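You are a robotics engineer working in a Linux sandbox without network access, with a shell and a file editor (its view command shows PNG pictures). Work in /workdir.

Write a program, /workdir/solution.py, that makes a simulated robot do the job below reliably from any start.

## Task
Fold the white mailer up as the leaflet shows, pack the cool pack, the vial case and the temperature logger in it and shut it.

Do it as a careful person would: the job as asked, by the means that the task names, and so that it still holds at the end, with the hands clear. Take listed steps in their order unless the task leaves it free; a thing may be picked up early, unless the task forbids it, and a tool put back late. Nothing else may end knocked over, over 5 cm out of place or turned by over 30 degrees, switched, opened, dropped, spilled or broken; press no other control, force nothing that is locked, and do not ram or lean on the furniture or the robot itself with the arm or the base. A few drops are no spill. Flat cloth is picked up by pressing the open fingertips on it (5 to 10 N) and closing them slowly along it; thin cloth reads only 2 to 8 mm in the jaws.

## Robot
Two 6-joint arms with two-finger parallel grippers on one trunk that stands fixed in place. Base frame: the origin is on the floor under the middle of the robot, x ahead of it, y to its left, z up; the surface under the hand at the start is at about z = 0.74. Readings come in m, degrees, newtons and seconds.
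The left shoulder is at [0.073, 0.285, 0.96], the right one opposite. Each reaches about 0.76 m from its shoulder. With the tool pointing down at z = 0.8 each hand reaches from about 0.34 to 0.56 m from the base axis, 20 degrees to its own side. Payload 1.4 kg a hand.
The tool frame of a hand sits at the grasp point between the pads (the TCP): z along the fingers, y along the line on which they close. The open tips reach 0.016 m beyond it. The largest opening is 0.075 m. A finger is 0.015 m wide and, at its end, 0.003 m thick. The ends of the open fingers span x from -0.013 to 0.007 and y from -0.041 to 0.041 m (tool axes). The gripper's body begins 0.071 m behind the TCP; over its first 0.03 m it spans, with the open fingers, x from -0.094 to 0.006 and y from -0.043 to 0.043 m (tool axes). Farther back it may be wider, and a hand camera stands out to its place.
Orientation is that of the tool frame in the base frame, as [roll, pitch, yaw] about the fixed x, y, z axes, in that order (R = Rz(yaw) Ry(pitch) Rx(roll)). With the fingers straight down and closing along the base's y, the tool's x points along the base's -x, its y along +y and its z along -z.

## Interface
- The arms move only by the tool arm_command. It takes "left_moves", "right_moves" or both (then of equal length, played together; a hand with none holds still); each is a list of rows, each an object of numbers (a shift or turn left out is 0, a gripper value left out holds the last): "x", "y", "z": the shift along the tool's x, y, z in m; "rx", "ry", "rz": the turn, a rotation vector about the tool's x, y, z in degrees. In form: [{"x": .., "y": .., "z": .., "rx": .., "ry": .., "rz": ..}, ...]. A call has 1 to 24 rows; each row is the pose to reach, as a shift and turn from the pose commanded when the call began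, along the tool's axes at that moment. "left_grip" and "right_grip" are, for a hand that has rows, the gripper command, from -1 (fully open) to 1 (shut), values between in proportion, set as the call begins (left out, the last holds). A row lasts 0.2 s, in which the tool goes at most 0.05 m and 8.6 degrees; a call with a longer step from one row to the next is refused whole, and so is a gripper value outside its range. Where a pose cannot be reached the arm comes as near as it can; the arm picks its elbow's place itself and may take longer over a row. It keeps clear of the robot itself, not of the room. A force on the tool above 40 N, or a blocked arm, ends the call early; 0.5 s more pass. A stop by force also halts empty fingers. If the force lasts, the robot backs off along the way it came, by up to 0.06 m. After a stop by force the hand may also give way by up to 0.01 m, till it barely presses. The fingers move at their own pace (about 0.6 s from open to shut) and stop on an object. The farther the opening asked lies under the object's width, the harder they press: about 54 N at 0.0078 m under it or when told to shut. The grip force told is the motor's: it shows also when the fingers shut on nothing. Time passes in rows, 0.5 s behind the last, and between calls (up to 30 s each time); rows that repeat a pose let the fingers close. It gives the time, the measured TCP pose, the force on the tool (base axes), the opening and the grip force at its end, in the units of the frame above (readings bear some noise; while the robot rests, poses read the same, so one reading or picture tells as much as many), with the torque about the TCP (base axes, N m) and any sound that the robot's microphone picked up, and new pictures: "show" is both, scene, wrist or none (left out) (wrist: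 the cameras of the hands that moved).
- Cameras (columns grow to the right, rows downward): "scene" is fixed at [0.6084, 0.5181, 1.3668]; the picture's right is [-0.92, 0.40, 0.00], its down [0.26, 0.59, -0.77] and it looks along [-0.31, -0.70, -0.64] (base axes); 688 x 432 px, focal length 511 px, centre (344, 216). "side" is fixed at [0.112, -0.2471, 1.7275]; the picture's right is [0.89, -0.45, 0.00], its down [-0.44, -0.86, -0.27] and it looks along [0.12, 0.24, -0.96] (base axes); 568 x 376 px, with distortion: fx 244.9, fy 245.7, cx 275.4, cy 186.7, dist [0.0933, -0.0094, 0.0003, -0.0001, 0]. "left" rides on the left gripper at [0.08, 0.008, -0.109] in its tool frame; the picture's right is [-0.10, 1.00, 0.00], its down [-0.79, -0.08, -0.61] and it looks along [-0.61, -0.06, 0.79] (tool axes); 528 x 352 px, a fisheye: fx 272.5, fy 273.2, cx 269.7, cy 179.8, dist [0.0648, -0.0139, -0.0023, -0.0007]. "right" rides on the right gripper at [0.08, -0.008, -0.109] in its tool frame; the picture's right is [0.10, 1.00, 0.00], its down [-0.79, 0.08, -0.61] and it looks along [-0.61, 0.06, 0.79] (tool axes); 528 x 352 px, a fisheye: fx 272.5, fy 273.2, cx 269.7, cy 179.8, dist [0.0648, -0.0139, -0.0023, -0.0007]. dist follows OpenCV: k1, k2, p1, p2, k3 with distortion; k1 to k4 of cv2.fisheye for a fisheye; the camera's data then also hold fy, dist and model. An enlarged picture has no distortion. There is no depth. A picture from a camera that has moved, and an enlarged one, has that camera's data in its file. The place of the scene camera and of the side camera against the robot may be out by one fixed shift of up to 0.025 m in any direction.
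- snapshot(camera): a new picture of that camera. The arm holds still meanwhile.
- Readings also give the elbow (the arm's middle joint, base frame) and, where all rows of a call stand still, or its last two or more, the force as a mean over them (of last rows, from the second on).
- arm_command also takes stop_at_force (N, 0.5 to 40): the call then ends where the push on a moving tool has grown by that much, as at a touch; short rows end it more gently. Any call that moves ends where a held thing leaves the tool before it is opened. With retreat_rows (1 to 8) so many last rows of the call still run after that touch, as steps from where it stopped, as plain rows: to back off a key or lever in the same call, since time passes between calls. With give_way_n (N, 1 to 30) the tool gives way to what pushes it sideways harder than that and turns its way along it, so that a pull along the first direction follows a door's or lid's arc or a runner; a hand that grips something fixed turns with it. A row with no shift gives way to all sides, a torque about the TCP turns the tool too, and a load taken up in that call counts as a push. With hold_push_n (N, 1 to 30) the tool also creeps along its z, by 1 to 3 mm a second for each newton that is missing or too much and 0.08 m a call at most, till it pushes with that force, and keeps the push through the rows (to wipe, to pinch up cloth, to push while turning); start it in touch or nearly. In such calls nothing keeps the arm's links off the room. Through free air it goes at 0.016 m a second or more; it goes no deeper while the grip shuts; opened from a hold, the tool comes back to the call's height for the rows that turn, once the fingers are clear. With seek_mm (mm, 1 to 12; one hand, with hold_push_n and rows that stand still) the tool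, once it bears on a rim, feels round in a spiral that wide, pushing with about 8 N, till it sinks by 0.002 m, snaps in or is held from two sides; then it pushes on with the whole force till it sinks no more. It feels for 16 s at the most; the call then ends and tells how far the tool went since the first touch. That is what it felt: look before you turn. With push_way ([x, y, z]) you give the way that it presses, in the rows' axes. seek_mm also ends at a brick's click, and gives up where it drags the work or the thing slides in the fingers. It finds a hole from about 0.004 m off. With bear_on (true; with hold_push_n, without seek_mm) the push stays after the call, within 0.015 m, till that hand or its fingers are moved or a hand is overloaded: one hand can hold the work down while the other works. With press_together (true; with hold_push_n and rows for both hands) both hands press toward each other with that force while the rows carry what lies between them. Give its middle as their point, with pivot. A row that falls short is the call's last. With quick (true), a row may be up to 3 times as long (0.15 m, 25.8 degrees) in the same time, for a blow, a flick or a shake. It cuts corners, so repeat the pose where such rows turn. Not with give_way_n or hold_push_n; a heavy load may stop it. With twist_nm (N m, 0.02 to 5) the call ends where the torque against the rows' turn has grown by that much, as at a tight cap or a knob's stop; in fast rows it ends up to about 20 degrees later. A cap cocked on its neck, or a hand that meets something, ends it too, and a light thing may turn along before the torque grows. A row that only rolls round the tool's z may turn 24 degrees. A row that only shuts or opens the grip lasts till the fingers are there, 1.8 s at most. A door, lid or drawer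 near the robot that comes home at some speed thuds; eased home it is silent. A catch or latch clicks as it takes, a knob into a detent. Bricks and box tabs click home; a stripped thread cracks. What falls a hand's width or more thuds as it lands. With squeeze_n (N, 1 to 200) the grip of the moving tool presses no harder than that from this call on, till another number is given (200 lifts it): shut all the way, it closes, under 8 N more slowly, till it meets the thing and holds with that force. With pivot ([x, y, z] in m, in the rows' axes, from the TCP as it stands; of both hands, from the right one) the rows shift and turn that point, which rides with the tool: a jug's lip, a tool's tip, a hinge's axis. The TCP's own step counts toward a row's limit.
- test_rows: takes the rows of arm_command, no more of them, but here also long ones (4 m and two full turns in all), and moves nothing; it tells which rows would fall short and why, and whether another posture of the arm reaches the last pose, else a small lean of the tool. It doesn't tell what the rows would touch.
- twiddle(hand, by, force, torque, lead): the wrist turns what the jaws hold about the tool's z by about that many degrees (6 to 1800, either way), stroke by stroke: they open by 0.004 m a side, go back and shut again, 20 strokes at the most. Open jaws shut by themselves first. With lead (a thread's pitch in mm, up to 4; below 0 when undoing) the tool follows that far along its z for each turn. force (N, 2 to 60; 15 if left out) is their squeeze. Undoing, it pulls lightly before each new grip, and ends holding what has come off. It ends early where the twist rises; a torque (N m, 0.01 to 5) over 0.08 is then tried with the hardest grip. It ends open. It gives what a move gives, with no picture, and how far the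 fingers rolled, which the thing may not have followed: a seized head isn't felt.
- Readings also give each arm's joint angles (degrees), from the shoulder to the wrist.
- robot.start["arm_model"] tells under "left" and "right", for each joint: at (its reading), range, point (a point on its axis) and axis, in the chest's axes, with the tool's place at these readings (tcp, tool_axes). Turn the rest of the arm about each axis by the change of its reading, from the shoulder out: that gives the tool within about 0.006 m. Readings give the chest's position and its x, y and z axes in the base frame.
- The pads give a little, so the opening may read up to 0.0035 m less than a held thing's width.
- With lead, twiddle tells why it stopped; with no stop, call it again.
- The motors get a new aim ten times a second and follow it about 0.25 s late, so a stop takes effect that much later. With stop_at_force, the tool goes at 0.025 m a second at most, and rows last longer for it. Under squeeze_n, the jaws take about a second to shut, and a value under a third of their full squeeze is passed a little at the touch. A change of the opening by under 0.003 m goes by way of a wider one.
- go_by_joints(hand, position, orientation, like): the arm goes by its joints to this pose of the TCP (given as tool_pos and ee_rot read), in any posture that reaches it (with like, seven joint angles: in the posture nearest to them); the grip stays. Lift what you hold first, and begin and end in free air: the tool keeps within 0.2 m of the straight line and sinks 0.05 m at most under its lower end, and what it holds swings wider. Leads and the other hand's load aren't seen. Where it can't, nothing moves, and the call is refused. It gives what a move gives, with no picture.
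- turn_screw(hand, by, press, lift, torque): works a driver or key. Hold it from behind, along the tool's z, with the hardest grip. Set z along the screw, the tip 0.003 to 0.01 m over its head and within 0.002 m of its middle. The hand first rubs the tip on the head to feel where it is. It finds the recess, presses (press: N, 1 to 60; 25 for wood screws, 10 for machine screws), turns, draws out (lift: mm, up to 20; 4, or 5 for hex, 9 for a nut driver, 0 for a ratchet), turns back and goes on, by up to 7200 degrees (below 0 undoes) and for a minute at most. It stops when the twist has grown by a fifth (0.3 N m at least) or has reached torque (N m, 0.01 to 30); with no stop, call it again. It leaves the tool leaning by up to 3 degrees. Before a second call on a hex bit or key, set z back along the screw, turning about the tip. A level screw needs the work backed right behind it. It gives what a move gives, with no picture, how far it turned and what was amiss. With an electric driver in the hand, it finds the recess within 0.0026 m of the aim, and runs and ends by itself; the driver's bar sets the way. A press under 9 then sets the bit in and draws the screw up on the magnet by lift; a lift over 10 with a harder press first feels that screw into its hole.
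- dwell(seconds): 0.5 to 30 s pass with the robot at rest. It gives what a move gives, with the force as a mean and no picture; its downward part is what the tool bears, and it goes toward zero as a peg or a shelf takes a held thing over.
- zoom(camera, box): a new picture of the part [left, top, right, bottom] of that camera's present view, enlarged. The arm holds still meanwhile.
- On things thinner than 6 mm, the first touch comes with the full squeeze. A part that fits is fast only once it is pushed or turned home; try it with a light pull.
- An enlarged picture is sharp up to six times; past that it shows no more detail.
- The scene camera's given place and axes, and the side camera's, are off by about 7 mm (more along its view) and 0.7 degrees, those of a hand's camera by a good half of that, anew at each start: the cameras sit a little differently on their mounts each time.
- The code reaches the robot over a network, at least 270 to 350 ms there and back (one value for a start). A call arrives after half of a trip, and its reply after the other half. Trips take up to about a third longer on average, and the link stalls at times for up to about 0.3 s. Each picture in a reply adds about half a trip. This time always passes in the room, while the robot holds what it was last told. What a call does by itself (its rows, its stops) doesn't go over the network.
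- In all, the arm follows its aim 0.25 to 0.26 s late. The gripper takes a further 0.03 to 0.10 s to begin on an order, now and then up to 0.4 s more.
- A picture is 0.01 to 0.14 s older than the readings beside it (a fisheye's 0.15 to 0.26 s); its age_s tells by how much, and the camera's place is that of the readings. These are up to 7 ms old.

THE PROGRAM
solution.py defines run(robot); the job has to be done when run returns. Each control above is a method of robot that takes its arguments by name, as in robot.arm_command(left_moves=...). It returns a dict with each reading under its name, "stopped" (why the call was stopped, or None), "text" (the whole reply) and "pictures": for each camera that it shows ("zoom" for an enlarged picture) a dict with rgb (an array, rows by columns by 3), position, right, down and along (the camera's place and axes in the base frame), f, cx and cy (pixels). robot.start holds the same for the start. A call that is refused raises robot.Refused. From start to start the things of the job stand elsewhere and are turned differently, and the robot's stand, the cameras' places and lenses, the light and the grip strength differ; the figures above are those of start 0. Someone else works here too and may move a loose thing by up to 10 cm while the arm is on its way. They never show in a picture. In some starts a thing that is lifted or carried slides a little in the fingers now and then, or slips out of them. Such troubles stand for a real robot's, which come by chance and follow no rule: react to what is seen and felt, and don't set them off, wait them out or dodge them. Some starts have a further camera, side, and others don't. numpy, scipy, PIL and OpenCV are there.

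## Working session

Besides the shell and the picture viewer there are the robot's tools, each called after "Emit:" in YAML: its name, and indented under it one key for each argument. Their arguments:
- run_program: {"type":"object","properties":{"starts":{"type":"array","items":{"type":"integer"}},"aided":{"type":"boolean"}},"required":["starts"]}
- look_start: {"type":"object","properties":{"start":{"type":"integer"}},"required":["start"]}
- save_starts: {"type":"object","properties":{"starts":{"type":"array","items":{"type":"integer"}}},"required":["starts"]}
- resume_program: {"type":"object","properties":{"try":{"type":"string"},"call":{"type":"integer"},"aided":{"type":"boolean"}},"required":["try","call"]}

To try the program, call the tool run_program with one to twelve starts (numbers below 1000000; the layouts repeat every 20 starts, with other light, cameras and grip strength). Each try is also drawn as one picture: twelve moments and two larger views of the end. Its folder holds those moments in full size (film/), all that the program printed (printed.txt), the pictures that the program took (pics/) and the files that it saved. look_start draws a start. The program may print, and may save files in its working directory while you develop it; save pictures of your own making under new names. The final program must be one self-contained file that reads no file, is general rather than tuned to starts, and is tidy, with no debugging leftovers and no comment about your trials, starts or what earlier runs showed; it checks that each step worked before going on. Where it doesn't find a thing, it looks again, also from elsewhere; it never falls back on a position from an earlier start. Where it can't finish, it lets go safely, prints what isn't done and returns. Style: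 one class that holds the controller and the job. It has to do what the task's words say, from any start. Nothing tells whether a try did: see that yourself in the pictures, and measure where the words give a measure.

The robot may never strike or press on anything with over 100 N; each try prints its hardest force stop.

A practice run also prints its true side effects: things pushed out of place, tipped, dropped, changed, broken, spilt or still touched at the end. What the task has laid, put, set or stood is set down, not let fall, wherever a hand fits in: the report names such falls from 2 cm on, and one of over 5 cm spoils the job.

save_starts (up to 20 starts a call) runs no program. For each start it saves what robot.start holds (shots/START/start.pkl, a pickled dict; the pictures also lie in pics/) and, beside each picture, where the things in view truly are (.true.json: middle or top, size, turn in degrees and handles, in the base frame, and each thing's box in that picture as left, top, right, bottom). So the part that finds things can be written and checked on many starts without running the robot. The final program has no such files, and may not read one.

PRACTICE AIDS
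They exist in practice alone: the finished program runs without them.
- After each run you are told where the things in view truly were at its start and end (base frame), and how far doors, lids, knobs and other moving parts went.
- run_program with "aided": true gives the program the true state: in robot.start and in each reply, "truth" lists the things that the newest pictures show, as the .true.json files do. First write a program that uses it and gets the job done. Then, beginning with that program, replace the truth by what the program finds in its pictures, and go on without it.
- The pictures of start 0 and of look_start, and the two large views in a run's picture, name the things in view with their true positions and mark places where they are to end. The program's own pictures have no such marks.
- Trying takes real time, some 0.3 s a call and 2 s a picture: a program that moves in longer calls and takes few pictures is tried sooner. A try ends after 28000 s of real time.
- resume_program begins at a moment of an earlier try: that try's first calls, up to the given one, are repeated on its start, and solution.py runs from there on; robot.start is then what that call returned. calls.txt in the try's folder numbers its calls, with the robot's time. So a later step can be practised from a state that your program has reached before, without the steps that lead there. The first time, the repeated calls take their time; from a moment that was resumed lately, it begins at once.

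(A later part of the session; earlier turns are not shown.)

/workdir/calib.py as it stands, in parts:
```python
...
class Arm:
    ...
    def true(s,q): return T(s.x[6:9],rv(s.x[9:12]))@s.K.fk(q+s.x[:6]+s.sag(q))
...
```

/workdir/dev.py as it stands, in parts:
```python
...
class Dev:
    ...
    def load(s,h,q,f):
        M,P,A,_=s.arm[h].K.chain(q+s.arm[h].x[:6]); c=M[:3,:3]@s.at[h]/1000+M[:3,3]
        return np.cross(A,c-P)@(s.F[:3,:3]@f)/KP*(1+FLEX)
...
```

```bash
cd /workdir; cat kin.py calib.py body.py model.py cam.py fake.py t6.py gapinfo.py
```

```text
import numpy as np
from scipy.spatial.transform import Rotation as Rot
def rv(v): return Rot.from_rotvec(v).as_matrix()
def rlog(R): return Rot.from_matrix(R).as_rotvec()
def T(p,R):
    M=np.eye(4); M[:3,:3]=R; M[:3,3]=p; return M
def axrot(a,t):
    K=np.array([[0,-a[2],a[1]],[a[2],0,-a[0]],[-a[1],a[0],0]])
    return np.eye(3)+np.sin(t)*K+(1-np.cos(t))*K@K
IDX=[0,1,3,4,5,6]
class Kin:
    def __init__(s,m):
        s.q0=np.radians(m['at'])[IDX]; s.lim=np.radians(m['range'])[IDX]
        s.pt=np.array(m['point'])[IDX]+[0,0,0.96]; s.ax=np.array(m['axis'])[IDX]; s.ax/=np.linalg.norm(s.ax,axis=1)[:,None]
        s.T0=T(np.array(m['tcp'])+[0,0,0.96],Rot.from_matrix(np.array(m['tool_axes']).T).as_matrix())
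    def chain(s,q):
        M=np.eye(4); P=[];A=[];Ms=[]
        for p,a,d in zip(s.pt,s.ax,q-s.q0):
            P.append(M[:3,:3]@p+M[:3,3]); A.append(M[:3,:3]@a)
            R=axrot(a,d); M=M@T(p-R@p,R); Ms.append(M)
        return M@s.T0,np.array(P),np.array(A),Ms
    def fk(s,q): return s.chain(q)[0]
    def jac(s,q):
        M,P,A,_=s.chain(q)
        return M,np.vstack([np.cross(A,M[:3,3]-P).T,A.T])
    def ik(s,G,q=None,clip=False):
        q=(s.q0 if q is None else q).copy()
        for _ in range(60):
            M,J=s.jac(q); e=np.r_[G[:3,3]-M[:3,3],rlog(G[:3,:3]@M[:3,:3].T)*0.2]; J[3:]*=0.2
            if np.linalg.norm(e)<1e-5: break
            d=np.linalg.solve(J.T@J+1e-5*np.eye(6),J.T@e); q+=d*min(1,0.3/np.abs(d).max())
            q[2]=max(q[2],0.5)
            if clip: q=np.clip(q,s.lim[:,0],s.lim[:,1])
        return q,np.linalg.norm(e)
def ori(z,x):
    z=np.array(z,float); z/=np.linalg.norm(z); x=np.array(x,float); x-=z*(x@z); x/=np.linalg.norm(x)
    return np.stack([x,np.cross(z,x),z],1)
DOWN=np.diag([-1.,1,-1])
def rz(d): return axrot([0,0,1],np.radians(d))
def ry(d): return axrot([0,1,0],np.radians(d))
def rx(d): return axrot([1,0,0],np.radians(d))
def read(r,h): return T(r[h+'_tool_pos'],Rot.from_euler('xyz',r[h+'_ee_rot'],degrees=True).as_matrix())
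def joints(r,h): return np.radians(r[h+'_joint angles'])[IDX]
def interp(A,B,t): return T(A[:3,3]+(B[:3,3]-A[:3,3])*t,A[:3,:3]@rv(rlog(A[:3,:3].T@B[:3,:3])*t))
def diff(A,B): return np.r_[(B[:3,3]-A[:3,3])*1000,np.degrees(rlog(B[:3,:3]@A[:3,:3].T))]
import numpy as np
from kin import *
from model import *
from scipy.optimize import least_squares
def camT(p): return T(p['position'],Rot.from_matrix(np.array([p['right'],p['down'],p['along']]).T).as_matrix())
MOUNT={'left':T([0.0803,0.008,-0.1095],rv(np.radians([-28.44,-31.37,91.76]))),'right':T([0.0803,-0.0078,-0.109],rv(np.radians([-30.55,-27.71,81.08])))}
def tips(w): return np.array([[0.0055,-w/2-0.0015,0.015],[0.0055,w/2+0.0015,0.015]])
class Arm:
    def __init__(s,m,h):
        s.K=Kin(m); s.h=h; s.x=np.zeros(18)
    def mount(s): return MOUNT[s.h]@T(s.x[12:15],rv(s.x[15:18]))
    def sag(s,q):
        M,P,A,_=s.K.chain(q); c=M[:3,:3]@[-0.04,0,-0.11]+M[:3,3]
        t=np.array([A[j]@np.cross(c-P[j],[0,0,-1.]) for j in range(6)])
        return t*[0,0.012,0.012,0.085,0.06,0]
    def true(s,q): return T(s.x[6:9],rv(s.x[9:12]))@s.K.fk(q+s.x[:6]+s.sag(q))
    def solve(s,G,q):
        q1,e=s.K.ik(np.linalg.inv(T(s.x[6:9],rv(s.x[9:12])))@G,q+s.x[:6])
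        return q1-s.x[:6]-s.sag(q1-s.x[:6]),e
PRIOR=np.r_[[0.01]*3,[0.04]*3,[0.003]*3,[0.006]*3,0.003,0.003,0.006,[0.007]*3]
def fit_arm(arm,obs,tipobs):
    def f(x):
        arm.x=x; out=[x/PRIOR]; Cm=arm.mount()
        for q,o,L in obs:
            C=arm.true(q)@Cm
            out.append(L@np.r_[C[:3,3]-o[:3,3],rlog(C[:3,:3]@o[:3,:3].T)])
        for w,v in tipobs:
            Y=(tips(w)-Cm[:3,3])@Cm[:3,:3]; Y/=np.linalg.norm(Y,axis=1)[:,None]
            out.append((Y-v).ravel()/0.001)
        return np.concatenate(out)
    r=least_squares(f,arm.x,x_scale=PRIOR); arm.x=r.x
    return r.cost
def whiten(C): return np.linalg.inv(np.linalg.cholesky(C*0.2+np.diag([0.8e-3**2]*3+[0.003**2]*3)))
import numpy as np
from kin import *
def seg(a,b,r,n): return np.c_[np.linspace(a,b,n),np.full(n,r)]
def finger_pts(w,fine=True):
    P=[]
    for d in ([0,4,9,15,21,28,36,44,52,60,68,76,83] if fine else [0,15,28,44,58,70,83]):
        th=np.interp(d,[0,28,68],[3,7,24]); x0=np.interp(d,[0,50,60,70],[-8,-53,-70,-95]); x1=np.interp(d,[0,30],[5,7])
        for x in np.linspace(x0,x1,max(2,int((x1-x0)/(9 if fine else 16))+2)):
            for s in (-1,1):
                P.append([x,s*(w/2+th),16-d]); P.append([x,s*w/2,16-d])
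    return np.array(P)/1000
def hand_spheres(h,w):
    F=finger_pts(w,False); S=[np.c_[F,np.zeros(len(F))]]
    for x in (-0.082,-0.044,-0.006): S.append(seg([x,-0.034,-0.080],[x,0.034,-0.080],0.013,5))
    S.append(seg([-0.044,0,-0.11],[-0.044,0,-0.17],0.032,4))
    S.append(seg([-0.08,0,-0.11],[-0.08,0,-0.115],0.02,1))
    y=0.008 if h=='left' else -0.008
    S.append(seg([-0.02,0,-0.135],[0.085,y,-0.122],0.008,8)); S.append([[0.089,y,-0.121,0.022]])
    return np.vstack(S)
def arm_spheres(K,q,h,w):
    M,P,A,Ms=K.chain(q); S=hand_spheres(h,w); S[:,:3]=S[:,:3]@M[:3,:3].T+M[:3,3]
    c=M[:3,:3]@[-0.0433,0,-0.1668]+M[:3,3]
    up=np.cross(A[2],P[3]-P[2]); up/=np.linalg.norm(up); up*=np.sign(up[2])
    L=[seg(P[1],P[2],0.042,8),seg(P[2]+up*0.055,P[3],0.036,9),seg(P[3]-A[3]*0.02,P[3]+A[3]*0.02,0.038,2),seg(P[3],c,0.033,3),seg(c,c+(P[4]-c)/np.linalg.norm(P[4]-c)*0.06,0.033,3)]
    return np.vstack([S]+L)
def gap(A,B):
    return (np.linalg.norm(A[:,None,:3]-B[None,:,:3],axis=2)-A[:,None,3]-B[None,:,3]).min()
def platform_gap(S):
    S=S[np.r_[0:len(S)-25,len(S)-12:len(S)]]
    return (np.linalg.norm(np.maximum(0,np.maximum([-0.14,-0.43,0.80]-S[:,:3],S[:,:3]-[0.15,0.43,0.855])),axis=1)-S[:,3]).min()
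import numpy as np, cv2
from scipy.spatial.transform import Rotation as Rot
from cam import project
HALF=[(-110,0),]
def outline():
    notch=[(-110+10.5*np.cos(a),10.5*np.sin(a)) for a in np.radians([0,30,60,90])]
    h=notch+[(-110,91),(-108.5,91),(-107,113),(-93,138),(-59,138),(-55,134.5),(-55,91),(-51.5,91),(-51.5,93.4),(-52.7,100),(-52.7,153.5),(-48.3,153.5),(-48,159),(-45.7,216.5),(-10,216.5),(-8,219.5),
      (8,219.5),(10,216.5),(45.7,216.5),(48,159),(48.3,153.5),(52.7,153.5),(52.7,100),(51.5,93.4),(51.5,91),(55,91),(55,134.5),(59,138),(93,138),(107,113),(108.5,91),(110.4,91),(110.4,83),(113.5,83),(114.5,90),(119,100),(127,110),(138,120),(155.5,132.5),(186.5,132.5),(204,83),(210.5,83),(210.5,78),(241,78)]
    h+=[(241+22*np.sin(a),56+22*np.cos(a)) for a in np.radians([22.5,45,67.5,90])]
    h=np.array(h); return np.vstack([h,(h*[1,-1])[::-1][:-1]])/1000
OUT=outline()
def edge_samples(poly,step=0.006,minlen=0.012):
    P=[];N=[];I=[]
    area=np.sum(poly[:,0]*np.roll(poly[:,1],-1)-poly[:,1]*np.roll(poly[:,0],-1))
    for i,(a,b) in enumerate(zip(poly,np.roll(poly,-1,0))):
        L=np.linalg.norm(b-a)
        if L<minlen: continue
        d=(b-a)/L; n=np.array([d[1],-d[0]])*np.sign(area)
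        for s in np.linspace(0.003,L-0.003,max(2,int(L/step))): P.append(a+d*s);N.append(n);I.append(i)
    return np.array(P),np.array(N),np.array(I)
EP,EN,EI=edge_samples(OUT)
def to_world(pose,P,z=0.743):
    x,y,a=pose; c,s=np.cos(a),np.sin(a)
    return np.stack([x+c*P[...,0]-s*P[...,1],y+s*P[...,0]+c*P[...,1],0*P[...,0]+z],-1)
def moved(p,d):
    q=dict(p); R=Rot.from_rotvec(d[3:]).as_matrix()
    q['position']=np.asarray(p['position'])+d[:3]
    for k in ('right','down','along'): q[k]=R@p[k]
    return q
def cardness(rgb):
    f=cv2.GaussianBlur(rgb.astype(np.float32),(0,0),0.7)
    return np.log(f[...,0]+8)
def sample(im,q):
    q=q.astype(np.float32)
    return cv2.remap(im,q[...,0].reshape(-1,q.shape[-2]),q[...,1].reshape(-1,q.shape[-2]),cv2.INTER_LINEAR,borderMode=cv2.BORDER_REPLICATE).reshape(q.shape[:-1]+im.shape[2:])
def fit_cam(p,pose,coarse=True,prior=(0.02,0.1)):
    rgb=p['rgb']; H,W=rgb.shape[:2]
    X=to_world(pose,EP); X2=to_world(pose,EP+EN*0.001)
    im=cardness(rgb)
    dark=cv2.morphologyEx((cv2.GaussianBlur(rgb,(0,0),1).max(2)<0.0+np.percentile(rgb[...,1],90)*0.42).astype(np.uint8),cv2.MORPH_OPEN,np.ones((7,7)))
    dark=cv2.dilate(dark,np.ones((5,5))).astype(np.float32)
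    d=np.zeros(6)
    def qn(d):
        c=moved(p,d); q=project(c,X); t=project(c,to_world(pose,EP+EN[:,::-1]*[1,-1]*0.001))-q
        n=t[:,::-1]*[1,-1]; n/=np.linalg.norm(n,axis=1)[:,None]
        n*=np.sign(np.sum(n*(project(c,X2)-q),1))[:,None]
        return q,n
    if coarse:
        sm=cv2.GaussianBlur(im,(0,0),2.0); best=(-1e9,)
        g=np.arange(-45,46,3.)*p['f']/272; G=np.stack(np.meshgrid(g,g),-1).reshape(-1,2)
        for yaw in np.radians(np.arange(-8,9,2)):
            dd=np.r_[0,0,0,np.asarray(p['along'])*yaw]; q,n=qn(dd)
            Q=q[None]+G[:,None]
            ok=(Q[...,0]>3)&(Q[...,0]<W-4)&(Q[...,1]>3)&(Q[...,1]<H-4)&(sample(dark,Q)<0.5)
            s=(np.clip(sample(sm,Q-3*n)-sample(sm,Q+3*n),-0.2,0.25)*ok).sum(1); k=s.argmax()
            if s[k]>best[0]: best=(s[k],yaw,G[k])
        d[3:]=np.asarray(p['along'])*best[1]-np.asarray(p['down'])*best[2][0]/p['f']+np.asarray(p['right'])*best[2][1]/p['f']
    for it,r in enumerate([10,8,6,4,3,3,2,2]):
        q,n=qn(d); s=np.arange(-r-1,r+1.01,0.5)
        Q=q[:,None]+n[:,None]*s[None,:,None]
        v=sample(np.exp(im),Q); g=(v[:,:-2]-v[:,2:])/v.max(1)[:,None]; k=g[:,1:-1].argmax(1)+1; i=np.arange(len(k))
        a,b,c=g[i,k-1],g[i,k],g[i,k+1]
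        off=s[k+1]+0.5*np.clip(0.5*(a-c)/(a-2*b+c-1e-9),-1,1)
        ok=(b>0.04)&(q[:,0]>3)&(q[:,0]<W-4)&(q[:,1]>3)&(q[:,1]<H-4)&(sample(dark,Q).max(1)<0.5)
        J=np.stack([np.sum((project(moved(p,d+np.eye(6)[j]*1e-5),X)-q)*n,1)/1e-5 for j in range(6)],1)
        st=np.zeros(6); L=np.diag([1/prior[0]**2]*3+[1/prior[1]**2]*3)*4
        for _ in range(5):
            e=off-J@st; w=ok/(1+(e/(r*0.25))**2)**2
            st=np.linalg.solve((J.T*w)@J+L,(J.T*w)@off-L@d)
        d+=st
    e=off-J@st; inl=ok&(abs(e)<1)
    return d,inl,e,np.linalg.inv((J.T*w)@J+L)
def draw(p,pose,scale=2):
    im=cv2.resize(p['rgb'][:,:,::-1],None,fx=scale,fy=scale,interpolation=cv2.INTER_CUBIC)
    P,_,_=edge_samples(OUT,0.004,0.006)
    for q in project(p,to_world(pose,P)): cv2.circle(im,tuple(np.round((q+0.5)*scale-0.5).astype(int)),1,(0,0,255),-1)
    return im
def rays(p,q):
    q=np.asarray(q,float); x=(q[...,0]-p['cx'])/p['f']; y=(q[...,1]-p['cy'])/p.get('fy',p['f'])
    m=p.get('model')
    if m=='fisheye':
        td=np.hypot(x,y)+1e-12; th=td.copy(); k=p['dist']
        for _ in range(12): th=td/(1+k[0]*th**2+k[1]*th**4+k[2]*th**6+k[3]*th**8)
        v=np.stack([x/td*np.sin(th),y/td*np.sin(th),np.cos(th)],-1)
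    else:
        v=np.stack([x,y,0*x+1],-1); v/=np.linalg.norm(v,axis=-1,keepdims=True)
    return v
def find_tip(p,guess):
    x0,y0=int(guess[0])-32,int(guess[1])-25
    g=cv2.resize(p['rgb'][y0:y0+60,x0:x0+64,1].astype(np.float32),None,fx=4,fy=4,interpolation=cv2.INTER_CUBIC)
    lo=np.percentile(g[-40:],15); hi=np.percentile(g[:60],30)
    for _ in range(2):
        m=cv2.morphologyEx((g<(lo+hi)/2).astype(np.uint8),cv2.MORPH_OPEN,cv2.getStructuringElement(2,(9,9)))
        n,lab=cv2.connectedComponents(m); k=np.bincount(lab[-1],minlength=2)[1:].argmax()+1
        ys,xs=np.nonzero(lab==k); top=ys.min(); x=xs[ys<top+10].mean()
        hi=np.median(g[max(0,top-20):max(1,top-8),int(x)-8:int(x)+8]); lo=np.median(g[top+10:top+24,int(x)-4:int(x)+4])
    return np.array([x0+(x+0.5)/4-0.5,y0+top/4-0.5])
import numpy as np, cv2
def project(p,X):
    X=np.asarray(X,float)
    R=np.array([p['right'],p['down'],p['along']],float)
    Y=(X-np.asarray(p['position']))@R.T
    x=Y[...,0]/Y[...,2]; y=Y[...,1]/Y[...,2]
    m=p.get('model')
    if m=='fisheye':
        r=np.hypot(Y[...,0],Y[...,1])+1e-12; th=np.arctan2(r,Y[...,2]); k=p['dist']
        td=th*(1+k[0]*th**2+k[1]*th**4+k[2]*th**6+k[3]*th**8)
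        x=Y[...,0]/r*td; y=Y[...,1]/r*td
    elif m=='radial':
        k1,k2,p1,p2,k3=p['dist']; r2=x*x+y*y; s=1+k1*r2+k2*r2**2+k3*r2**3
        x,y=x*s+2*p1*x*y+p2*(r2+2*x*x), y*s+p1*(r2+2*y*y)+2*p2*x*y
    return np.stack([p['f']*x+p['cx'],p.get('fy',p['f'])*y+p['cy']],-1)
# offline dry run of an experiment: checks limits and gaps
import sys,pickle,importlib,os; sys.path.insert(0,'/workdir')
from dev import *
class Fake:
    class Refused(Exception): pass
    def __init__(s,start=9):
        s.start=pickle.load(open(f'/workdir/shots/{start}/start.pkl','rb')); s.K={h:Kin(s.start['arm_model'][h]) for h in H}; s.q={h:joints(s.start,h) for h in H}; s.r={k:v for k,v in s.start.items()}; s.r['stopped']=None
        s.r={k:v for k,v in s.r.items() if k.startswith(('left_','right_','stopped'))}; s.r['truth']=[]
    def arm_command(s,**a):
        for h in H:
            if h+'_moves' in a:
                M=s.K[h].fk(s.q[h])
                for m in a[h+'_moves']: s.q[h],e=s.K[h].ik(M@T([m['x'],m['y'],m['z']],rv(np.radians([m['rx'],m['ry'],m['rz']]))),s.q[h])
                s.r[h+'_joint angles']=list(np.insert(np.degrees(s.q[h]),2,0))
        return dict(s.r)
    def zoom(s,**a): return dict(pictures=dict(zoom=dict(rgb=np.zeros((432,688,3),np.uint8))))
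    def snapshot(s,camera): return dict(pictures={camera:dict(rgb=np.zeros((432,688,3),np.uint8))})
    def dwell(s,**a): return dict(s.r)
if __name__=='__main__':
    os.makedirs('/tmp/fk',exist_ok=True); os.chdir('/tmp/fk')
    import dev; oi=dev.Dev.__init__
    def ni(s,robot,*a,**k):
        oi(s,robot,*a,**k); robot.q=dict(s.q)
    dev.Dev.__init__=ni
    import solution; solution.run(Fake())
    L=open('log.txt').read().split('\n')
    seen={}
    for i,l in enumerate(L):
        if l.startswith(('LIMIT','GAP','PLAT')): seen[l[:3],next((x[:20] for x in L[i:] if x[:1].isdigit()),'')]=l
    for k in list(seen)[:8]: print(k[1],'>>',seen[k][:70])
    print(L[-2])
import pickle
from calib import *
np.set_printoptions(precision=1,suppress=True,linewidth=200)
st=pickle.load(open('shots/9/start.pkl','rb'))
res=pickle.load(open('cal9.pkl','rb')); X={}
for h in ('left','right'):
    a=Arm(st['arm_model'][h],h); D=[r for r in res if r[0]==h]
    obs=[(joints(r[1],h),camT(moved(r[2],r[3])),whiten(r[5])) for r in D]
    Q=[]
    for r in D:
        p=r[2]; M=read(r[1],h)
        try: Q.append([find_tip(p,g) for g in project(p,tips(0.075)@M[:3,:3].T+M[:3,3])])
        except Exception: pass
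    Q=np.array(Q); print(np.median(Q,0).ravel(),np.percentile(Q,75,0).ravel()-np.percentile(Q,25,0).ravel())
    v=rays(p,np.median(Q,0))
    for n,t in ((6,[(0.075,v)]),(24,[]),(24,[(0.075,v)])):
        c=fit_arm(a,obs[:n],t); x=a.x
        E=np.array([diff(o@np.linalg.inv(a.mount()),a.true(q)) for q,o,L in obs])
        print(h,n,'%.1f'%c,np.sqrt((E**2).mean(0)),np.degrees(x[:6]),x[6:9]*1000,np.degrees(x[9:12]),x[12:15]*1000,np.degrees(x[15:]))
    X[h]=a.x
pickle.dump(X,open('x9.pkl','wb'))
import numpy as np, body
def info(s,Q):
    S=[body.arm_spheres(s.arm[k].K,Q[k],k,s.w[k]) for k in ('left','right')]
    D=np.linalg.norm(S[0][:,None,:3]-S[1][None,:,:3],axis=2)-S[0][:,None,3]-S[1][None,:,3]
    i,j=np.unravel_index(D.argmin(),D.shape); out=[]
    for k,P in (('left',S[0][i]),('right',S[1][j])):
        M=np.linalg.inv(s.arm[k].K.fk(Q[k])); out.append(np.round((M@np.r_[P[:3],1])[:3]*1000))
    return out
```

View /workdir/start0/pics/000_scene.png

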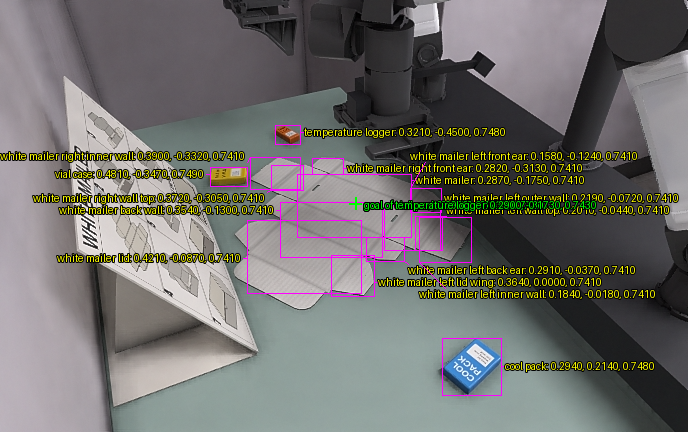

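View /workdir/v/sheet0.jpg

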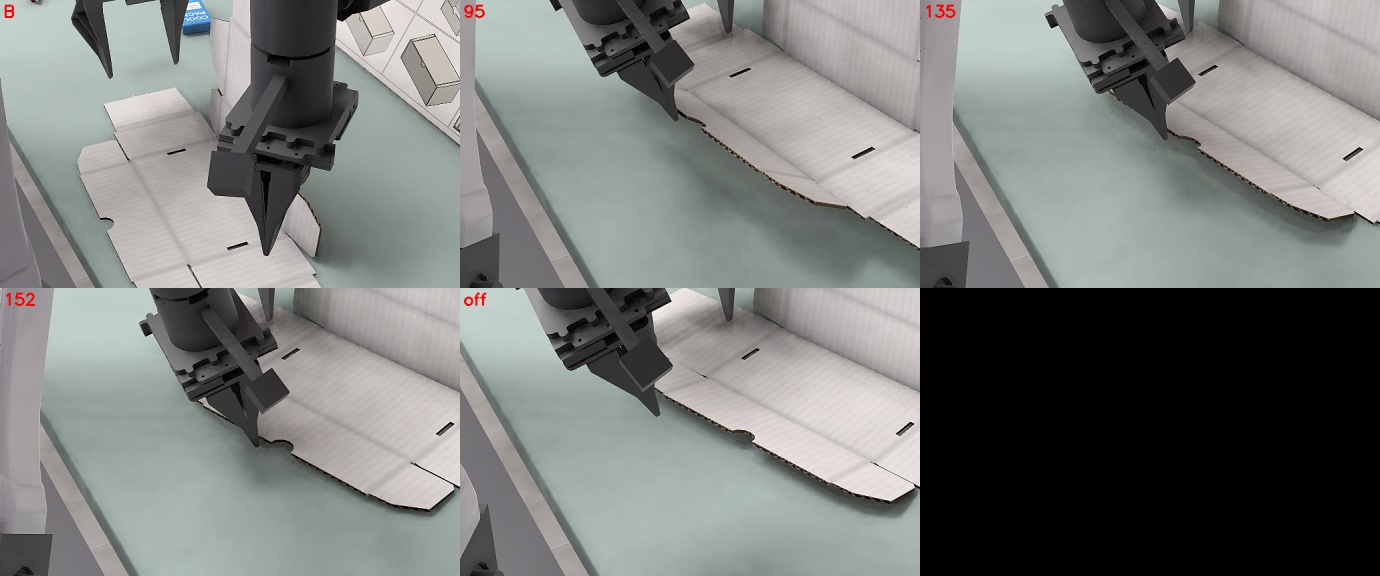

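View /workdir/v/leafA.png

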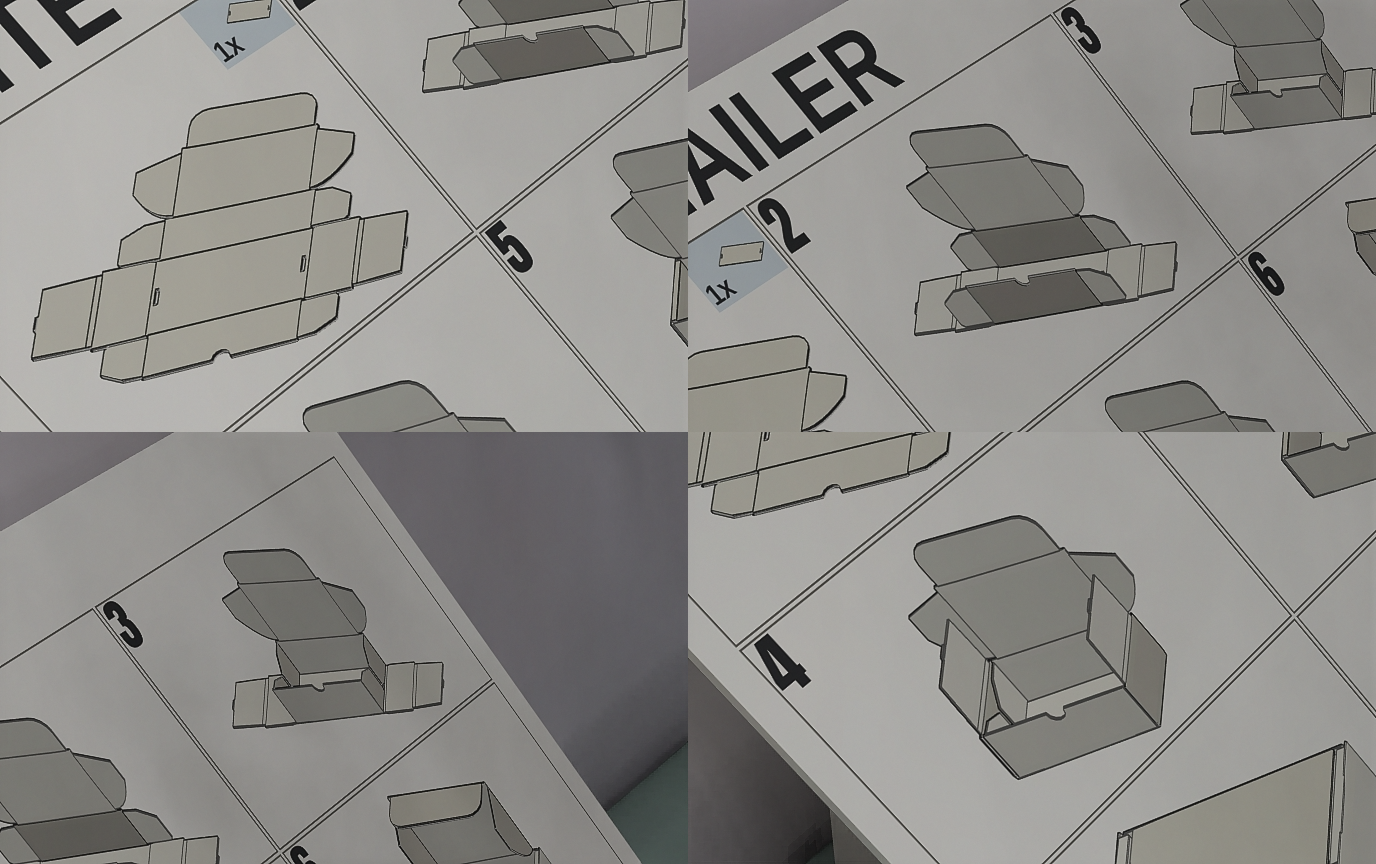

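View /workdir/v/leafB.png

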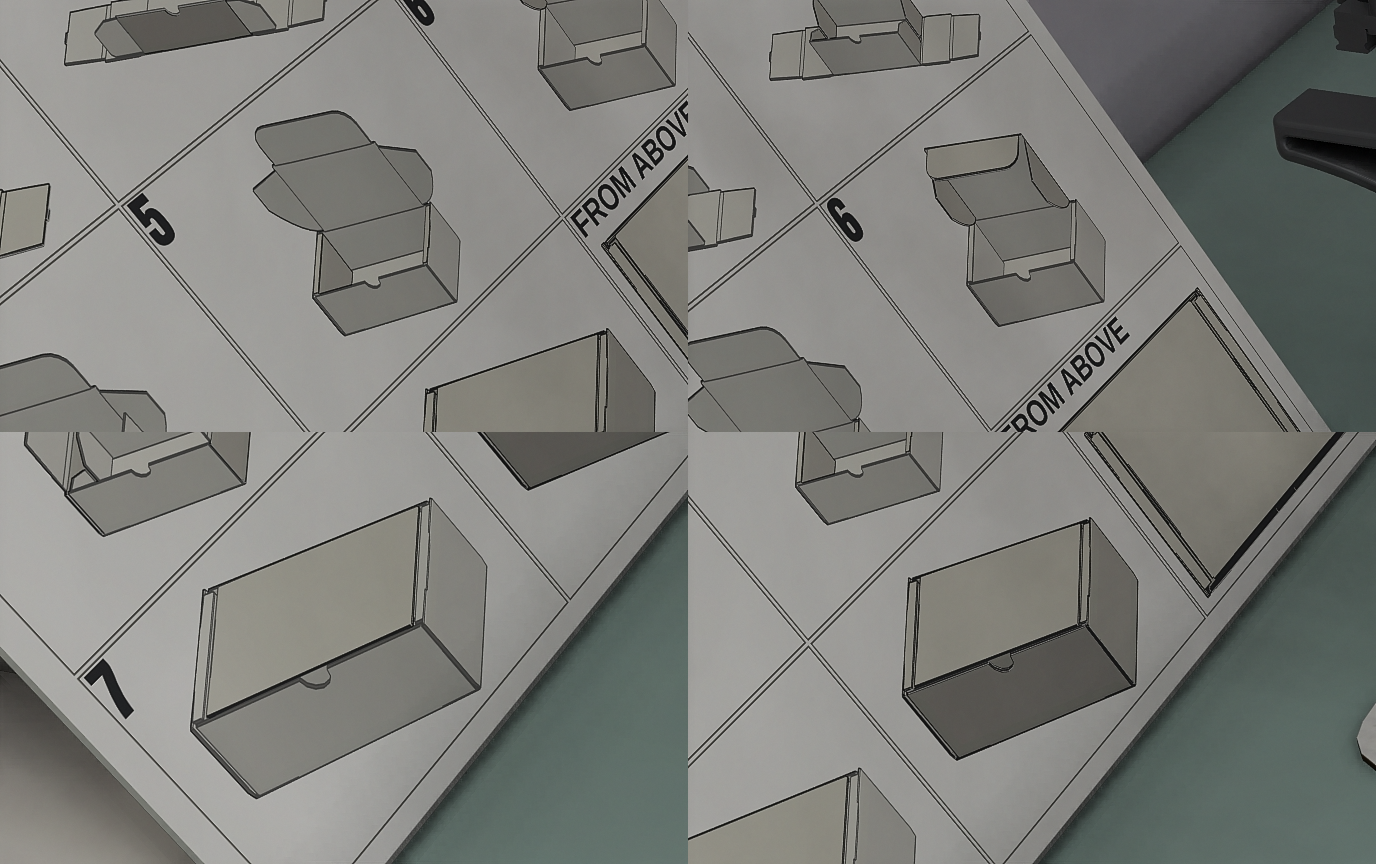

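```bash
cd /workdir; cat poses.json; ls runs/028_start9 runs/027_start9; cat runs/028_start9/log.txt | cut -c1-250; python3 -c "
import json
d=json.load(open('shots/9/pics/'+[f for f in __import__('os').listdir('shots/9/pics') if f.endswith('scene.true.json')][0]))
for t in (d if isinstance(d,list) else d['things']): print(t)
" | cut -c1-420 | head -30
```

```text
{"0": [0.287, -0.175, 0.5793821274354314], "1": [0.376, -0.155, 0.05749053448331232], "2": [0.269, -0.108, 0.43691601018101345], "3": [0.283, -0.104, 0.15573349858721608], "4": [0.292, 0.051, 0.20943951023931956], "5": [0.264, 0.006, 0.07181871218451108], "6": [0.377, 0.053, -0.2617993877991494], "7": [0.306, -0.063, -0.21944735775616153], "8": [0.47, -0.135, 0.11012951673739124], "9": [0.355, 0.002, -0.07402715891255873], "10": [0.374, -0.055, 0.13962634015954636], "11": [0.38, -0.052, 0.43691601018101345], "12": [0.38, -0.086, 0.17453292519943295], "13": [0.328, 0.032, 0.17453292519943295], "14": [0.247, -0.056, 0.021527774214961548], "15": [0.471, 0.053, 0.47123889803846897], "16": [0.269, 0.066, 0.0454232794215772], "17": [0.369, -0.084, -0.2513590869843447], "18": [0.432, -0.085, 0.40803050793021844], "19": [0.434, -0.129, 0.21892781203435163]}runs/027_start9:
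calls.txt
data.pkl
film
film.png
log.txt
pics
printed.txt
sheet0.jpg
solution.py
state.pkl

runs/028_start9:
calls.txt
data.pkl
film
film.png
log.txt
pics
printed.txt
sheet0.jpg
solution.py
state.pkl
32 press | r [  5.1 -48.9  34.3] e[-6.3 -3.4  5.5] f[ 8.  -1.4 18. ] | B=146.9 Lbe=-20.8 Lfe=1.4 Li=1.2 Lt=-1.1 Rbe=-20.8 Rw=13.1 lid=2.3 pos=[0, 0, 1, 0, 0]
37 PIC B B=82.8 Lbe=-10.2 Lfe=1.4 Li=0.9 Lt=-1.0 Rw=13.0 lid=1.4 pos=[0, 0, 2, -1, 0]
39 hold | l [ -5.1 160.8   8.9] e[-0.1  0.8  4.9] f[ 0.  -0.6  9.7] | B=82.8 Lbe=-10.2 Lfe=1.4 Li=0.8 Lt=-0.7 Rw=13.0 pos=[0, 0, 2, -1, 0]
40 drag | l [ 27.4 158.    9. ] e[-2.6 -1.7  4.9] f[-5.4 -0.4  8.5] | B=80.2 Lbe=-10.2 Lfe=1.3 Rw=13.0 pos=[26, -3, 2, -2, 0]
50 F {'P': 22, 'N': 11, 'roll': 22} down [-55.1 -36.9   2.8] w 70.9 66.7 f [-0.5 -0.5 20.6] [-2.1 -1.  20. ] mid 28.3 rest 8.8 | B=79.9 F=8.8 Lbe=-10.2 Lfe=1.2 pos=[-1, 1, 1, 0, 0]
53 hold | l [ -4.9 159.6   9.5] e[ 0.1 -0.3  5.4] f[-1.4 -0.2 23.7] | B=79.9 F=8.8 Lbe=-10.2 Lfe=1.2 Li=0.8 Lt=-0.6 lid=0.8 pos=[0, 0, 2, 0, 0]
54 pre | l [ -4.7 160.3   9.5] e[0.3 0.3 5.4] f[-1.   0.1 24.3] r [-120.4   26.     6.1] e[-0.2  1.   2.1] f[0.5 0.7 0.4] | B=79.9 F=8.8 Lbe=-10.2 Lfe=1.2 Li=0.8 Lt=-0.7 lid=0.8 pos=[0, 0, 2, 0, 0]
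55 touch | l [ -4.8 160.3   9.5] e[0.2 0.4 5.4] f[-0.5 -0.1 24.3] r [-111.4   25.2    6.4] e[0.4 0.2 3.4] f[-6.2 -1.   0.4] | B=79.9 F=8.3 Lbe=-10.2 Lfe=1.2 Li=0.9 Lt=-0.7 lid=0.8 pos=[0, 0, 2, 0, 0]
56 50 | l [  0.2 160.1   9.6] e[ 4.9 -0.3  5.5] f[-0.6 -1.8 21.7] r [-88.8  15.8  27.9] e[ 1.  -8.8 -4. ] f[-6.7  0.  -1. ] | B=79.9 F=25.4 Lbe=-10.2 Lfe=1.2 Li=1.7 Lo=-0.8 Lt=1.0 lid=0.8 pos=[21, 1, 7, 5, 2]
57 95 | l [  3.  160.    9.2] e[ 7.5 -0.7  5. ] f[ 1.2 -1.3 19.9] r [-60.   12.2  43.2] e[ -8.8 -11.2  -5.2] f[-5.5  2.  -1.7] | B=79.4 F=33.3 Lbe=-10.2 Lfe=1.2 Li=2.7 Lt=3.2 lid=0.7 pos=[48, 11, 18, 13, 6]
58 PIC 95 B=79.4 F=33.3 Lbe=-10.2 Lfe=1.2 Li=2.7 Lt=3.3 lid=0.7 pos=[49, 11, 18, 14, 6]
59 135 | l [  3.6 160.    9.2] e[ 8.1 -0.8  5.1] f[ 1.7 -0.6 21. ] r [-39.    4.9  22.4] e[-19.  -17.2 -14.5] f[-5.6 -2.4 -0.5] | B=79.3 F=24.7 Lbe=-10.2 Lfe=1.2 lid=0.7 pos=[72, 23, 2, 22, 0]
60 PIC 135 B=79.3 F=24.7 Lbe=-10.2 Lfe=1.2 lid=0.7 pos=[73, 24, 2, 22, 0]
61 152 | l [  3.6 160.    9.2] e[ 8.1 -0.8  5.1] f[ 2.3 -1.2 20.7] r [-30.    2.5   1.3] e[-19.6 -19.4 -24.4] f[-10.   -0.2   9.6] | B=79.2 F=4.0 Lbe=-10.2 Lfe=1.2 Li=0.6 lid=0.7 pos=[84, 33, 2, 27, 0]
62 PIC 152 B=79.2 F=4.0 Lbe=-10.2 Lfe=1.2 Li=0.6 lid=0.7 pos=[84, 33, 2, 27, 0]
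63 off | l [  4.  160.3   9.3] e[ 8.4 -0.6  5.2] f[ 1.4 -0.4 22.5] r [-97.4 -76.7 111.8] e[2.9 3.1 1.8] f[ 0.4  2.3 -1.2] | B=79.2 F=14.4 Lbe=-10.2 Lfe=1.2 Li=0.7 Lt=-0.6 lid=0.7 pos=[84, 33, 2, 27, 0]
64 PIC off B=79.2 F=14.4 Lbe=-10.2 Lfe=1.2 Li=0.7 Lt=-0.6 lid=0.7 pos=[84, 33, 2, 27, 0]
67 SEE end B=79.2 F=14.4 Lbe=-10.2 Lfe=1.2 Li=0.6 Lt=-0.6 lid=0.7 pos=[0, 0, 2, 0, 0]
calls 67
{'name': 'white mailer', 'centre': [0.355, 0.002, 0.741], 'size': [0.186, 0.103, 0.003], 'yaw': -94.0, 'tilt': 0, 'foot_top_z': [0.74, 0.743], 'box': [252, 195, 348, 273]}
{'name': 'cool pack', 'centre': [0.512, 0.362, 0.748], 'size': [0.044, 0.072, 0.017], 'yaw': 169.0, 'tilt': 0, 'foot_top_z': [0.74, 0.757]}
{'name': 'white mailer inside', 'top': [0.359, 0.002, 0.743], 'size': [0.142, 0.076], 'yaw': -94.0}
{'name': 'vial case', 'centre': [0.294, -0.297, 0.749], 'size': [0.036, 0.07, 0.018], 'yaw': 171.0, 'tilt': 0, 'foot_top_z': [0.74, 0.758], 'box': [335, 340, 380, 395]}
{'name': 'temperature logger', 'centre': [0.497, -0.34, 0.748], 'size': [0.028, 0.058, 0.016], 'yaw': 153.0, 'tilt': 0, 'foot_top_z': [0.74, 0.756], 'box': [481, 311, 512, 350]}
{'name': 'white mailer left front ear', 'centre': [0.284, 0.12, 0.741], 'handles': [[0.289, 0.137, 0.741]], 'moves': 'turns', 'axis': [1.0, -0.07, 0.0], 'pivot': [0.28, 0.098, 0.741], 'now': -0.0, 'shut_open': [90.0, 0.0], 'box': [220, 197, 251, 218]}
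{'name': 'white mailer left outer wall', 'centre': [0.364, 0.125, 0.741], 'moves': 'turns', 'axis': [1.0, -0.07, 0.0], 'pivot': [0.362, 0.095, 0.741], 'now': -0.0, 'shut_open': [90.0, 0.0], 'box': [242, 179, 305, 209]}
{'name': 'white mailer left wall top', 'centre': [0.367, 0.157, 0.741], 'moves': 'turns', 'axis': [1.0, -0.07, 0.0], 'pivot': [0.366, 0.154, 0.741], 'now': -0.0, 'shut_open': [90.0, 0.0], 'box': [243, 178, 292, 191]}
{'name': 'white mailer left inner wall', 'centre': [0.369, 0.189, 0.741], 'handles': [[0.371, 0.211, 0.741]], 'moves': 'turns', 'axis': [1.0, -0.07, 0.0], 'pivot': [0.367, 0.161, 0.741], 'now': -0.0, 'shut_open': [90.0, 0.0], 'box': [236, 164, 290, 190]}
{'name': 'white mailer front wall', 'centre': [0.275, 0.008, 0.741], 'moves': 'turns', 'axis': [0.07, 1.0, 0.0], 'pivot': [0.304, 0.006, 0.741], 'now': 0.0, 'shut_open': [90.0, 0.0], 'box': [221, 210, 289, 283]}
{'name': 'white mailer right wall top', 'centre': [0.344, -0.153, 0.741], 'moves': 'turns', 'axis': [-1.0, 0.07, 0.0], 'pivot': [0.344, -0.15, 0.741], 'now': -0.0, 'shut_open': [90.0, 0.0], 'box': [306, 278, 365, 299]}
{'name': 'white mailer right inner wall', 'centre': [0.342, -0.185, 0.741], 'handles': [[0.34, -0.207, 0.741]], 'moves': 'turns', 'axis': [-1.0, 0.07, 0.0], 'pivot': [0.344, -0.157, 0.741], 'now': -0.0, 'shut_open': [90.0, 0.0], 'box': [307, 280, 381, 326]}
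{'name': 'white mailer right outer wall', 'centre': [0.346, -0.121, 0.741], 'moves': 'turns', 'axis': [-1.0, 0.07, 0.0], 'pivot': [0.349, -0.091, 0.741], 'now': -0.0, 'shut_open': [90.0, 0.0], 'box': [290, 254, 366, 299]}
{'name': 'white mailer right front ear', 'centre': [0.268, -0.104, 0.741], 'handles': [[0.27, -0.122, 0.741]], 'moves': 'turns', 'axis': [-1.0, 0.07, 0.0], 'pivot': [0.267, -0.082, 0.741], 'now': -0.0, 'shut_open': [90.0, 0.0], 'box': [255, 272, 297, 300]}
{'name': 'white mailer left back ear', 'centre': [0.443, 0.108, 0.741], 'handles': [[0.44, 0.125, 0.741]], 'moves': 'turns', 'axis': [1.0, -0.07, 0.0], 'pivot': [0.443, 0.086, 0.741], 'now': 0.0, 'shut_open': [90.0, 0.0], 'box': [298, 179, 333, 195]}
{'name': 'white mailer right back ear', 'centre': [0.427, -0.116, 0.741], 'handles': [[0.422, -0.133, 0.741]], 'moves': 'turns', 'axis': [-1.0, 0.07, 0.0], 'pivot': [0.43, -0.094, 0.741], 'now': 0.0, 'shut_open': [90.0, 0.0], 'box': [349, 244, 383, 271]}
```

```bash
cd /workdir; cat runs/027_start9/solution.py; cat runs/026_start9/solution.py; cut -c1-220 runs/026_start9/log.txt | head -40
```

```text
import sys; sys.path.insert(0,'/workdir')
from exp2 import *
def run(robot):
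    d=J2(robot)
    d.go(left=d.W('left',(0,250,150),(0,0,-1),(-1,1,0)),right=d.W('right',(60,200,150),(0,0,-1),(-1,0,0)),left_grip=1,right_grip=1)
    d.pic('a',(20,0,0),200)
    d.pry1('right',(170,82.3,0),(0,1,0),50.2,(-1,0,0),'Rw',N=9,P=20,pitch=22,roll=22)
    W=d.shovel('right')
    d.mv('right',W(0,150,n=40),w=75)
    d.hold('left',-25,60,w=40,out=42)
    d.to('right',W(0,142,n=10)[0]); d.mv('right',W(0,140,n=2.7,f=-1),hold=1); d.show('down')
    d.mv('right',W(0,115,n=2.7,f=-0.5,push=1.5),W(0,85,n=3.5,push=2.5),step=0.008); d.show('in')
    d.mv('right',W(0,66,n=4,push=4),step=0.008); d.show('in2')
    d.mv('right',W(15,66,f=2,push=1),step=0.01); d.show('15')
    d.mv('right',*[W(a,66,f=2.5) for a in (30,45,60,75,90,100)],step=0.02); d.show('102')
    d.mv('right',*[W(a,66) for a in (90,75,60,44)],W(44,160)); d.show('out')
    d.lift('left'); d.refit(); d.hold('left',-5,160,w=75,out=44)
    W=d.lidarc('right')
    d.mv('right',W(35,170,r=105),w=0,hold=2); d.mv('right',W(35,65,r=105))
    d.mv('right',*[W(a,65,r=r,f=f) for a,r,f in ((50,105,1),(60,97,2.5),(75,87,3),(90,82,3))],step=0.02); d.show('90'); d.pic('90',(50,0,60),130)
    d.mv('right',*[W(a,65,r=80,f=3.3) for a in (105,120,132)],step=0.02); d.show('132')
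    W=d.lidarc('right',out=20)
    d.mv('right',W(138,45,r=48,f=4),hold=1); d.show('138'); d.pic('138',(0,0,30),130)
    for a,f in ((145,8),(150,12),(155,17),(160,22),(163,27),(166,31)):
        d.mv('right',W(a,45,r=48,f=f),hold=1); d.pic(str(f),(30,-30,10),70); d.show(str(f),['right'])
    d.mv('right',W(150,45,r=48),W(135,45,r=55))
    W=d.lidarc('right')
    d.mv('right',*[W(a,65,r=80) for a in (125,105,90,70)],W(70,170,r=80)); d.show('out')
    d.mv('right',d.W('right',(50,300,200),(0,0,-1),(-1,0,0))); d.lift('left'); d.pic('end',(30,0,60),140)
    d.refit()
    d.save()
import sys; sys.path.insert(0,'/workdir')
from exp2 import *
def run(robot):
    d=J2(robot)
    d.go(left=d.W('left',(0,250,150),(0,0,-1),(-1,1,0)),right=d.W('right',(60,200,150),(0,0,-1),(-1,0,0)),left_grip=1,right_grip=1)
    d.pic('a',(20,0,0),200)
    d.pry1('right',(170,82.3,0),(0,1,0),50.2,(-1,0,0),'Rw',N=9,P=20,pitch=22,roll=22)
    W=d.shovel('right')
    d.mv('right',W(0,150,n=40),w=75)
    d.hold('left',-25,60,w=40,out=42)
    d.to('right',W(0,142,n=10)[0]); d.mv('right',W(0,140,n=2.7,f=-1),hold=1); d.show('down')
    d.mv('right',W(0,115,n=2.7,f=-0.5,push=1.5),W(0,85,n=3.5,push=2.5),step=0.008); d.show('in'); d.pic('in',(150,-100,10),80)
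    d.mv('right',W(0,66,n=4,push=4),step=0.008); d.show('in2'); d.pic('in2',(150,-100,10),80)
    d.mv('right',W(15,66,f=2,push=1),step=0.01); d.show('15'); d.pic('15',(150,-100,10),80)
    d.mv('right',*[W(a,66,f=2.5) for a in (30,45,60,75,90,100)],step=0.02); d.show('102'); d.pic('102',(50,-50,80),130)
    d.mv('right',*[W(a,66) for a in (90,75,60,44)],W(44,160)); d.show('out')
    d.lift('left'); d.refit(); d.hold('left',-5,160,w=75,out=44)
    W=d.lidarc('right')
    d.mv('right',W(35,170,r=105),w=0,hold=2); d.mv('right',W(35,65,r=105)); d.pic('behind',(50,0,60),130)
    d.mv('right',*[W(a,65,r=r,f=f) for a,r,f in ((50,105,1),(60,97,2.5),(75,87,3),(90,82,3))],step=0.02); d.show('90'); d.pic('90',(50,0,60),130)
    d.mv('right',*[W(a,65,r=80,f=3.3) for a in (105,120,135,150,163)],step=0.02,hold=1); d.show('163'); d.pic('163',(0,0,30),130)
    d.mv('right',*[W(a,65,r=80) for a in (150,135,120,105,90,70)],W(70,170,r=80)); d.show('out'); d.pic('end',(30,0,60),140)
    d.lift('left'); d.refit()
    d.save()
2 PIC a pos=[0, 0, 1, 0, 0]
11 Rw {'P': 20, 'N': 9, 'roll': 22} down [167.6 -77.5   3.6] w 68.4 63.0 f [ 0.3 -0.3 18.8] [-1.7 -1.8 19.5] mid 31.6 rest 10.7 | Rw=10.7 pos=[0, -2, 2, 0, 0]
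14 hold | l [-23.4  61.2   9. ] e[1.6 1.  5.1] f[-1.9  1.7 21.7] | Rw=10.7 pos=[0, 1, 1, 0, 0]
18 down | l [-25.2  61.9   7.7] e[-0.1  1.8  3.7] f[-0.1  1.1 22.4] r [ 167.6 -141.4    3.4] e[-1.7 -1.   0.7] f[-2.4  1.   1.1] | Rw=10.7 pos=[0, 0, 1, 0, 0]
19 in | l [-24.6  61.6   8. ] e[0.5 1.5 4.1] f[-0.5  0.9 23.7] r [167.5 -80.9   5. ] e[-1.7  3.5  1.6] f[ 0.3 -1.8 -0.8] | B=2.3 Rw=21.3 pos=[0, 0, 1, 0, 0]
20 PIC in B=2.3 Rw=21.3 pos=[0, 0, 1, 0, 0]
21 in2 | l [-24.7  61.6   8. ] e[0.4 1.5 4.1] f[-0.9  1.7 24.1] r [167.  -60.5   4.8] e[-2.3  5.1  0.8] f[ 0.3 -1.7 -1. ] | B=5.8 Rw=21.1 lid=2.2 pos=[0, 1, 1, 0, 0]
22 PIC in2 B=5.8 Rw=21.1 lid=2.2 pos=[1, 1, 1, 0, 0]
23 15 | l [-25.4  61.9   7.7] e[-0.3  1.8  3.7] f[-1.2  1.8 24.3] r [162.3 -62.4  27.8] e[-2.4  3.1 -2.5] f[ 5.1 -0.3 -3.7] | B=14.3 Rw=19.9 lid=6.5 pos=[1, 1, 1, 0, 0]
24 PIC 15 B=14.3 Rw=19.9 lid=6.5 pos=[1, 1, 1, 0, 0]
25 102 | l [-25.3  61.9   7.7] e[-0.2  1.8  3.7] f[ 0.   1.9 24.8] r [ 27.2 -65.5 111.8] e[-3.6  0.5 -3.1] f[ 3.7  0.4 -0.2] | B=99.6 Rw=13.1 lid=5.5 pos=[0, 0, 1, 0, 0]
26 PIC 102 B=99.6 Rw=13.1 lid=5.5 pos=[0, 0, 1, 0, 0]
27 out | l [-25.3  61.9   7.7] e[-0.2  1.8  3.7] f[-0.7  2.8 23.8] r [ 136.1 -159.7   84.1] e[-0.4  0.6  2. ] f[ 1.2  1.2 -1. ] | B=46.8 Rw=13.1 pos=[0, 0, 1, 0, 0]
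30 hold | l [ -5.2 158.8   9.1] e[-0.2 -1.1  5.1] f[-0.9 -1.2 24.9] | Li=0.8 Lt=-0.7 Rw=13.1 pos=[0, 0, 2, 0, 0]
33 PIC behind B=49.0 Li=1.0 Lt=-0.8 Rw=14.4 lid=1.0 pos=[0, 0, 2, 0, 0]
34 90 | l [ -4.4 158.8   9.2] e[ 0.6 -1.2  5.1] f[-1.4  0.4 25.1] r [ 52.7 -63.7  83.6] e[-6.3  1.7 -0.1] f[ 2.5 -1.4 -0.3] | B=94.2 Lfe=0.7 Li=1.2 Lt=-1.0 Rw=13.0 lid=2.2 pos=[0, 0, 1, 0, 0]
35 PIC 90 B=94.2 Lfe=0.7 Li=1.2 Lt=-1.0 Rw=13.0 lid=2.2 pos=[0, 0, 2, 0, 0]
36 163 | l [ -4.4 158.8   9.2] e[ 0.6 -1.2  5.1] f[-2.2  0.1 23.8] r [ -6.7 -61.3  51.3] e[16.3  2.  19.9] f[ 1.5 -2.3  8. ] | B=140.8 Lbe=-7.4 Lfe=0.7 Li=1.2 Lt=-1.0 Rbe=-7.4 Rw=13.0 lid=12.6 pos=[-1, 0, 1, 0, 0]
37 PIC 163 B=141.5 Lbe=-9.2 Li=1.2 Lt=-1.0 Rbe=-9.2 Rw=13.0 lid=11.8 pos=[-1, 0, 1, 0, 0]
38 out | l [ -4.2 159.    9.4] e[ 0.7 -0.9  5.3] f[-2.   1.8 24.9] r [  86.1 -167.8   75.3] e[-0.6  2.3  1.6] f[-0.8  0.   1.7] | Lbe=-0.8 Lfe=0.7 Li=1.2 Lt=-1.0 Rbe=-0.8 Rw=13.0 pos=[-1, 0, 2, 0, 0]
39 PIC end Lbe=-0.8 Lfe=0.7 Li=1.2 Lt=-1.0 Rbe=-0.8 Rw=13.0 pos=[-1, 0, 2, 0, 0]
calls 40
```

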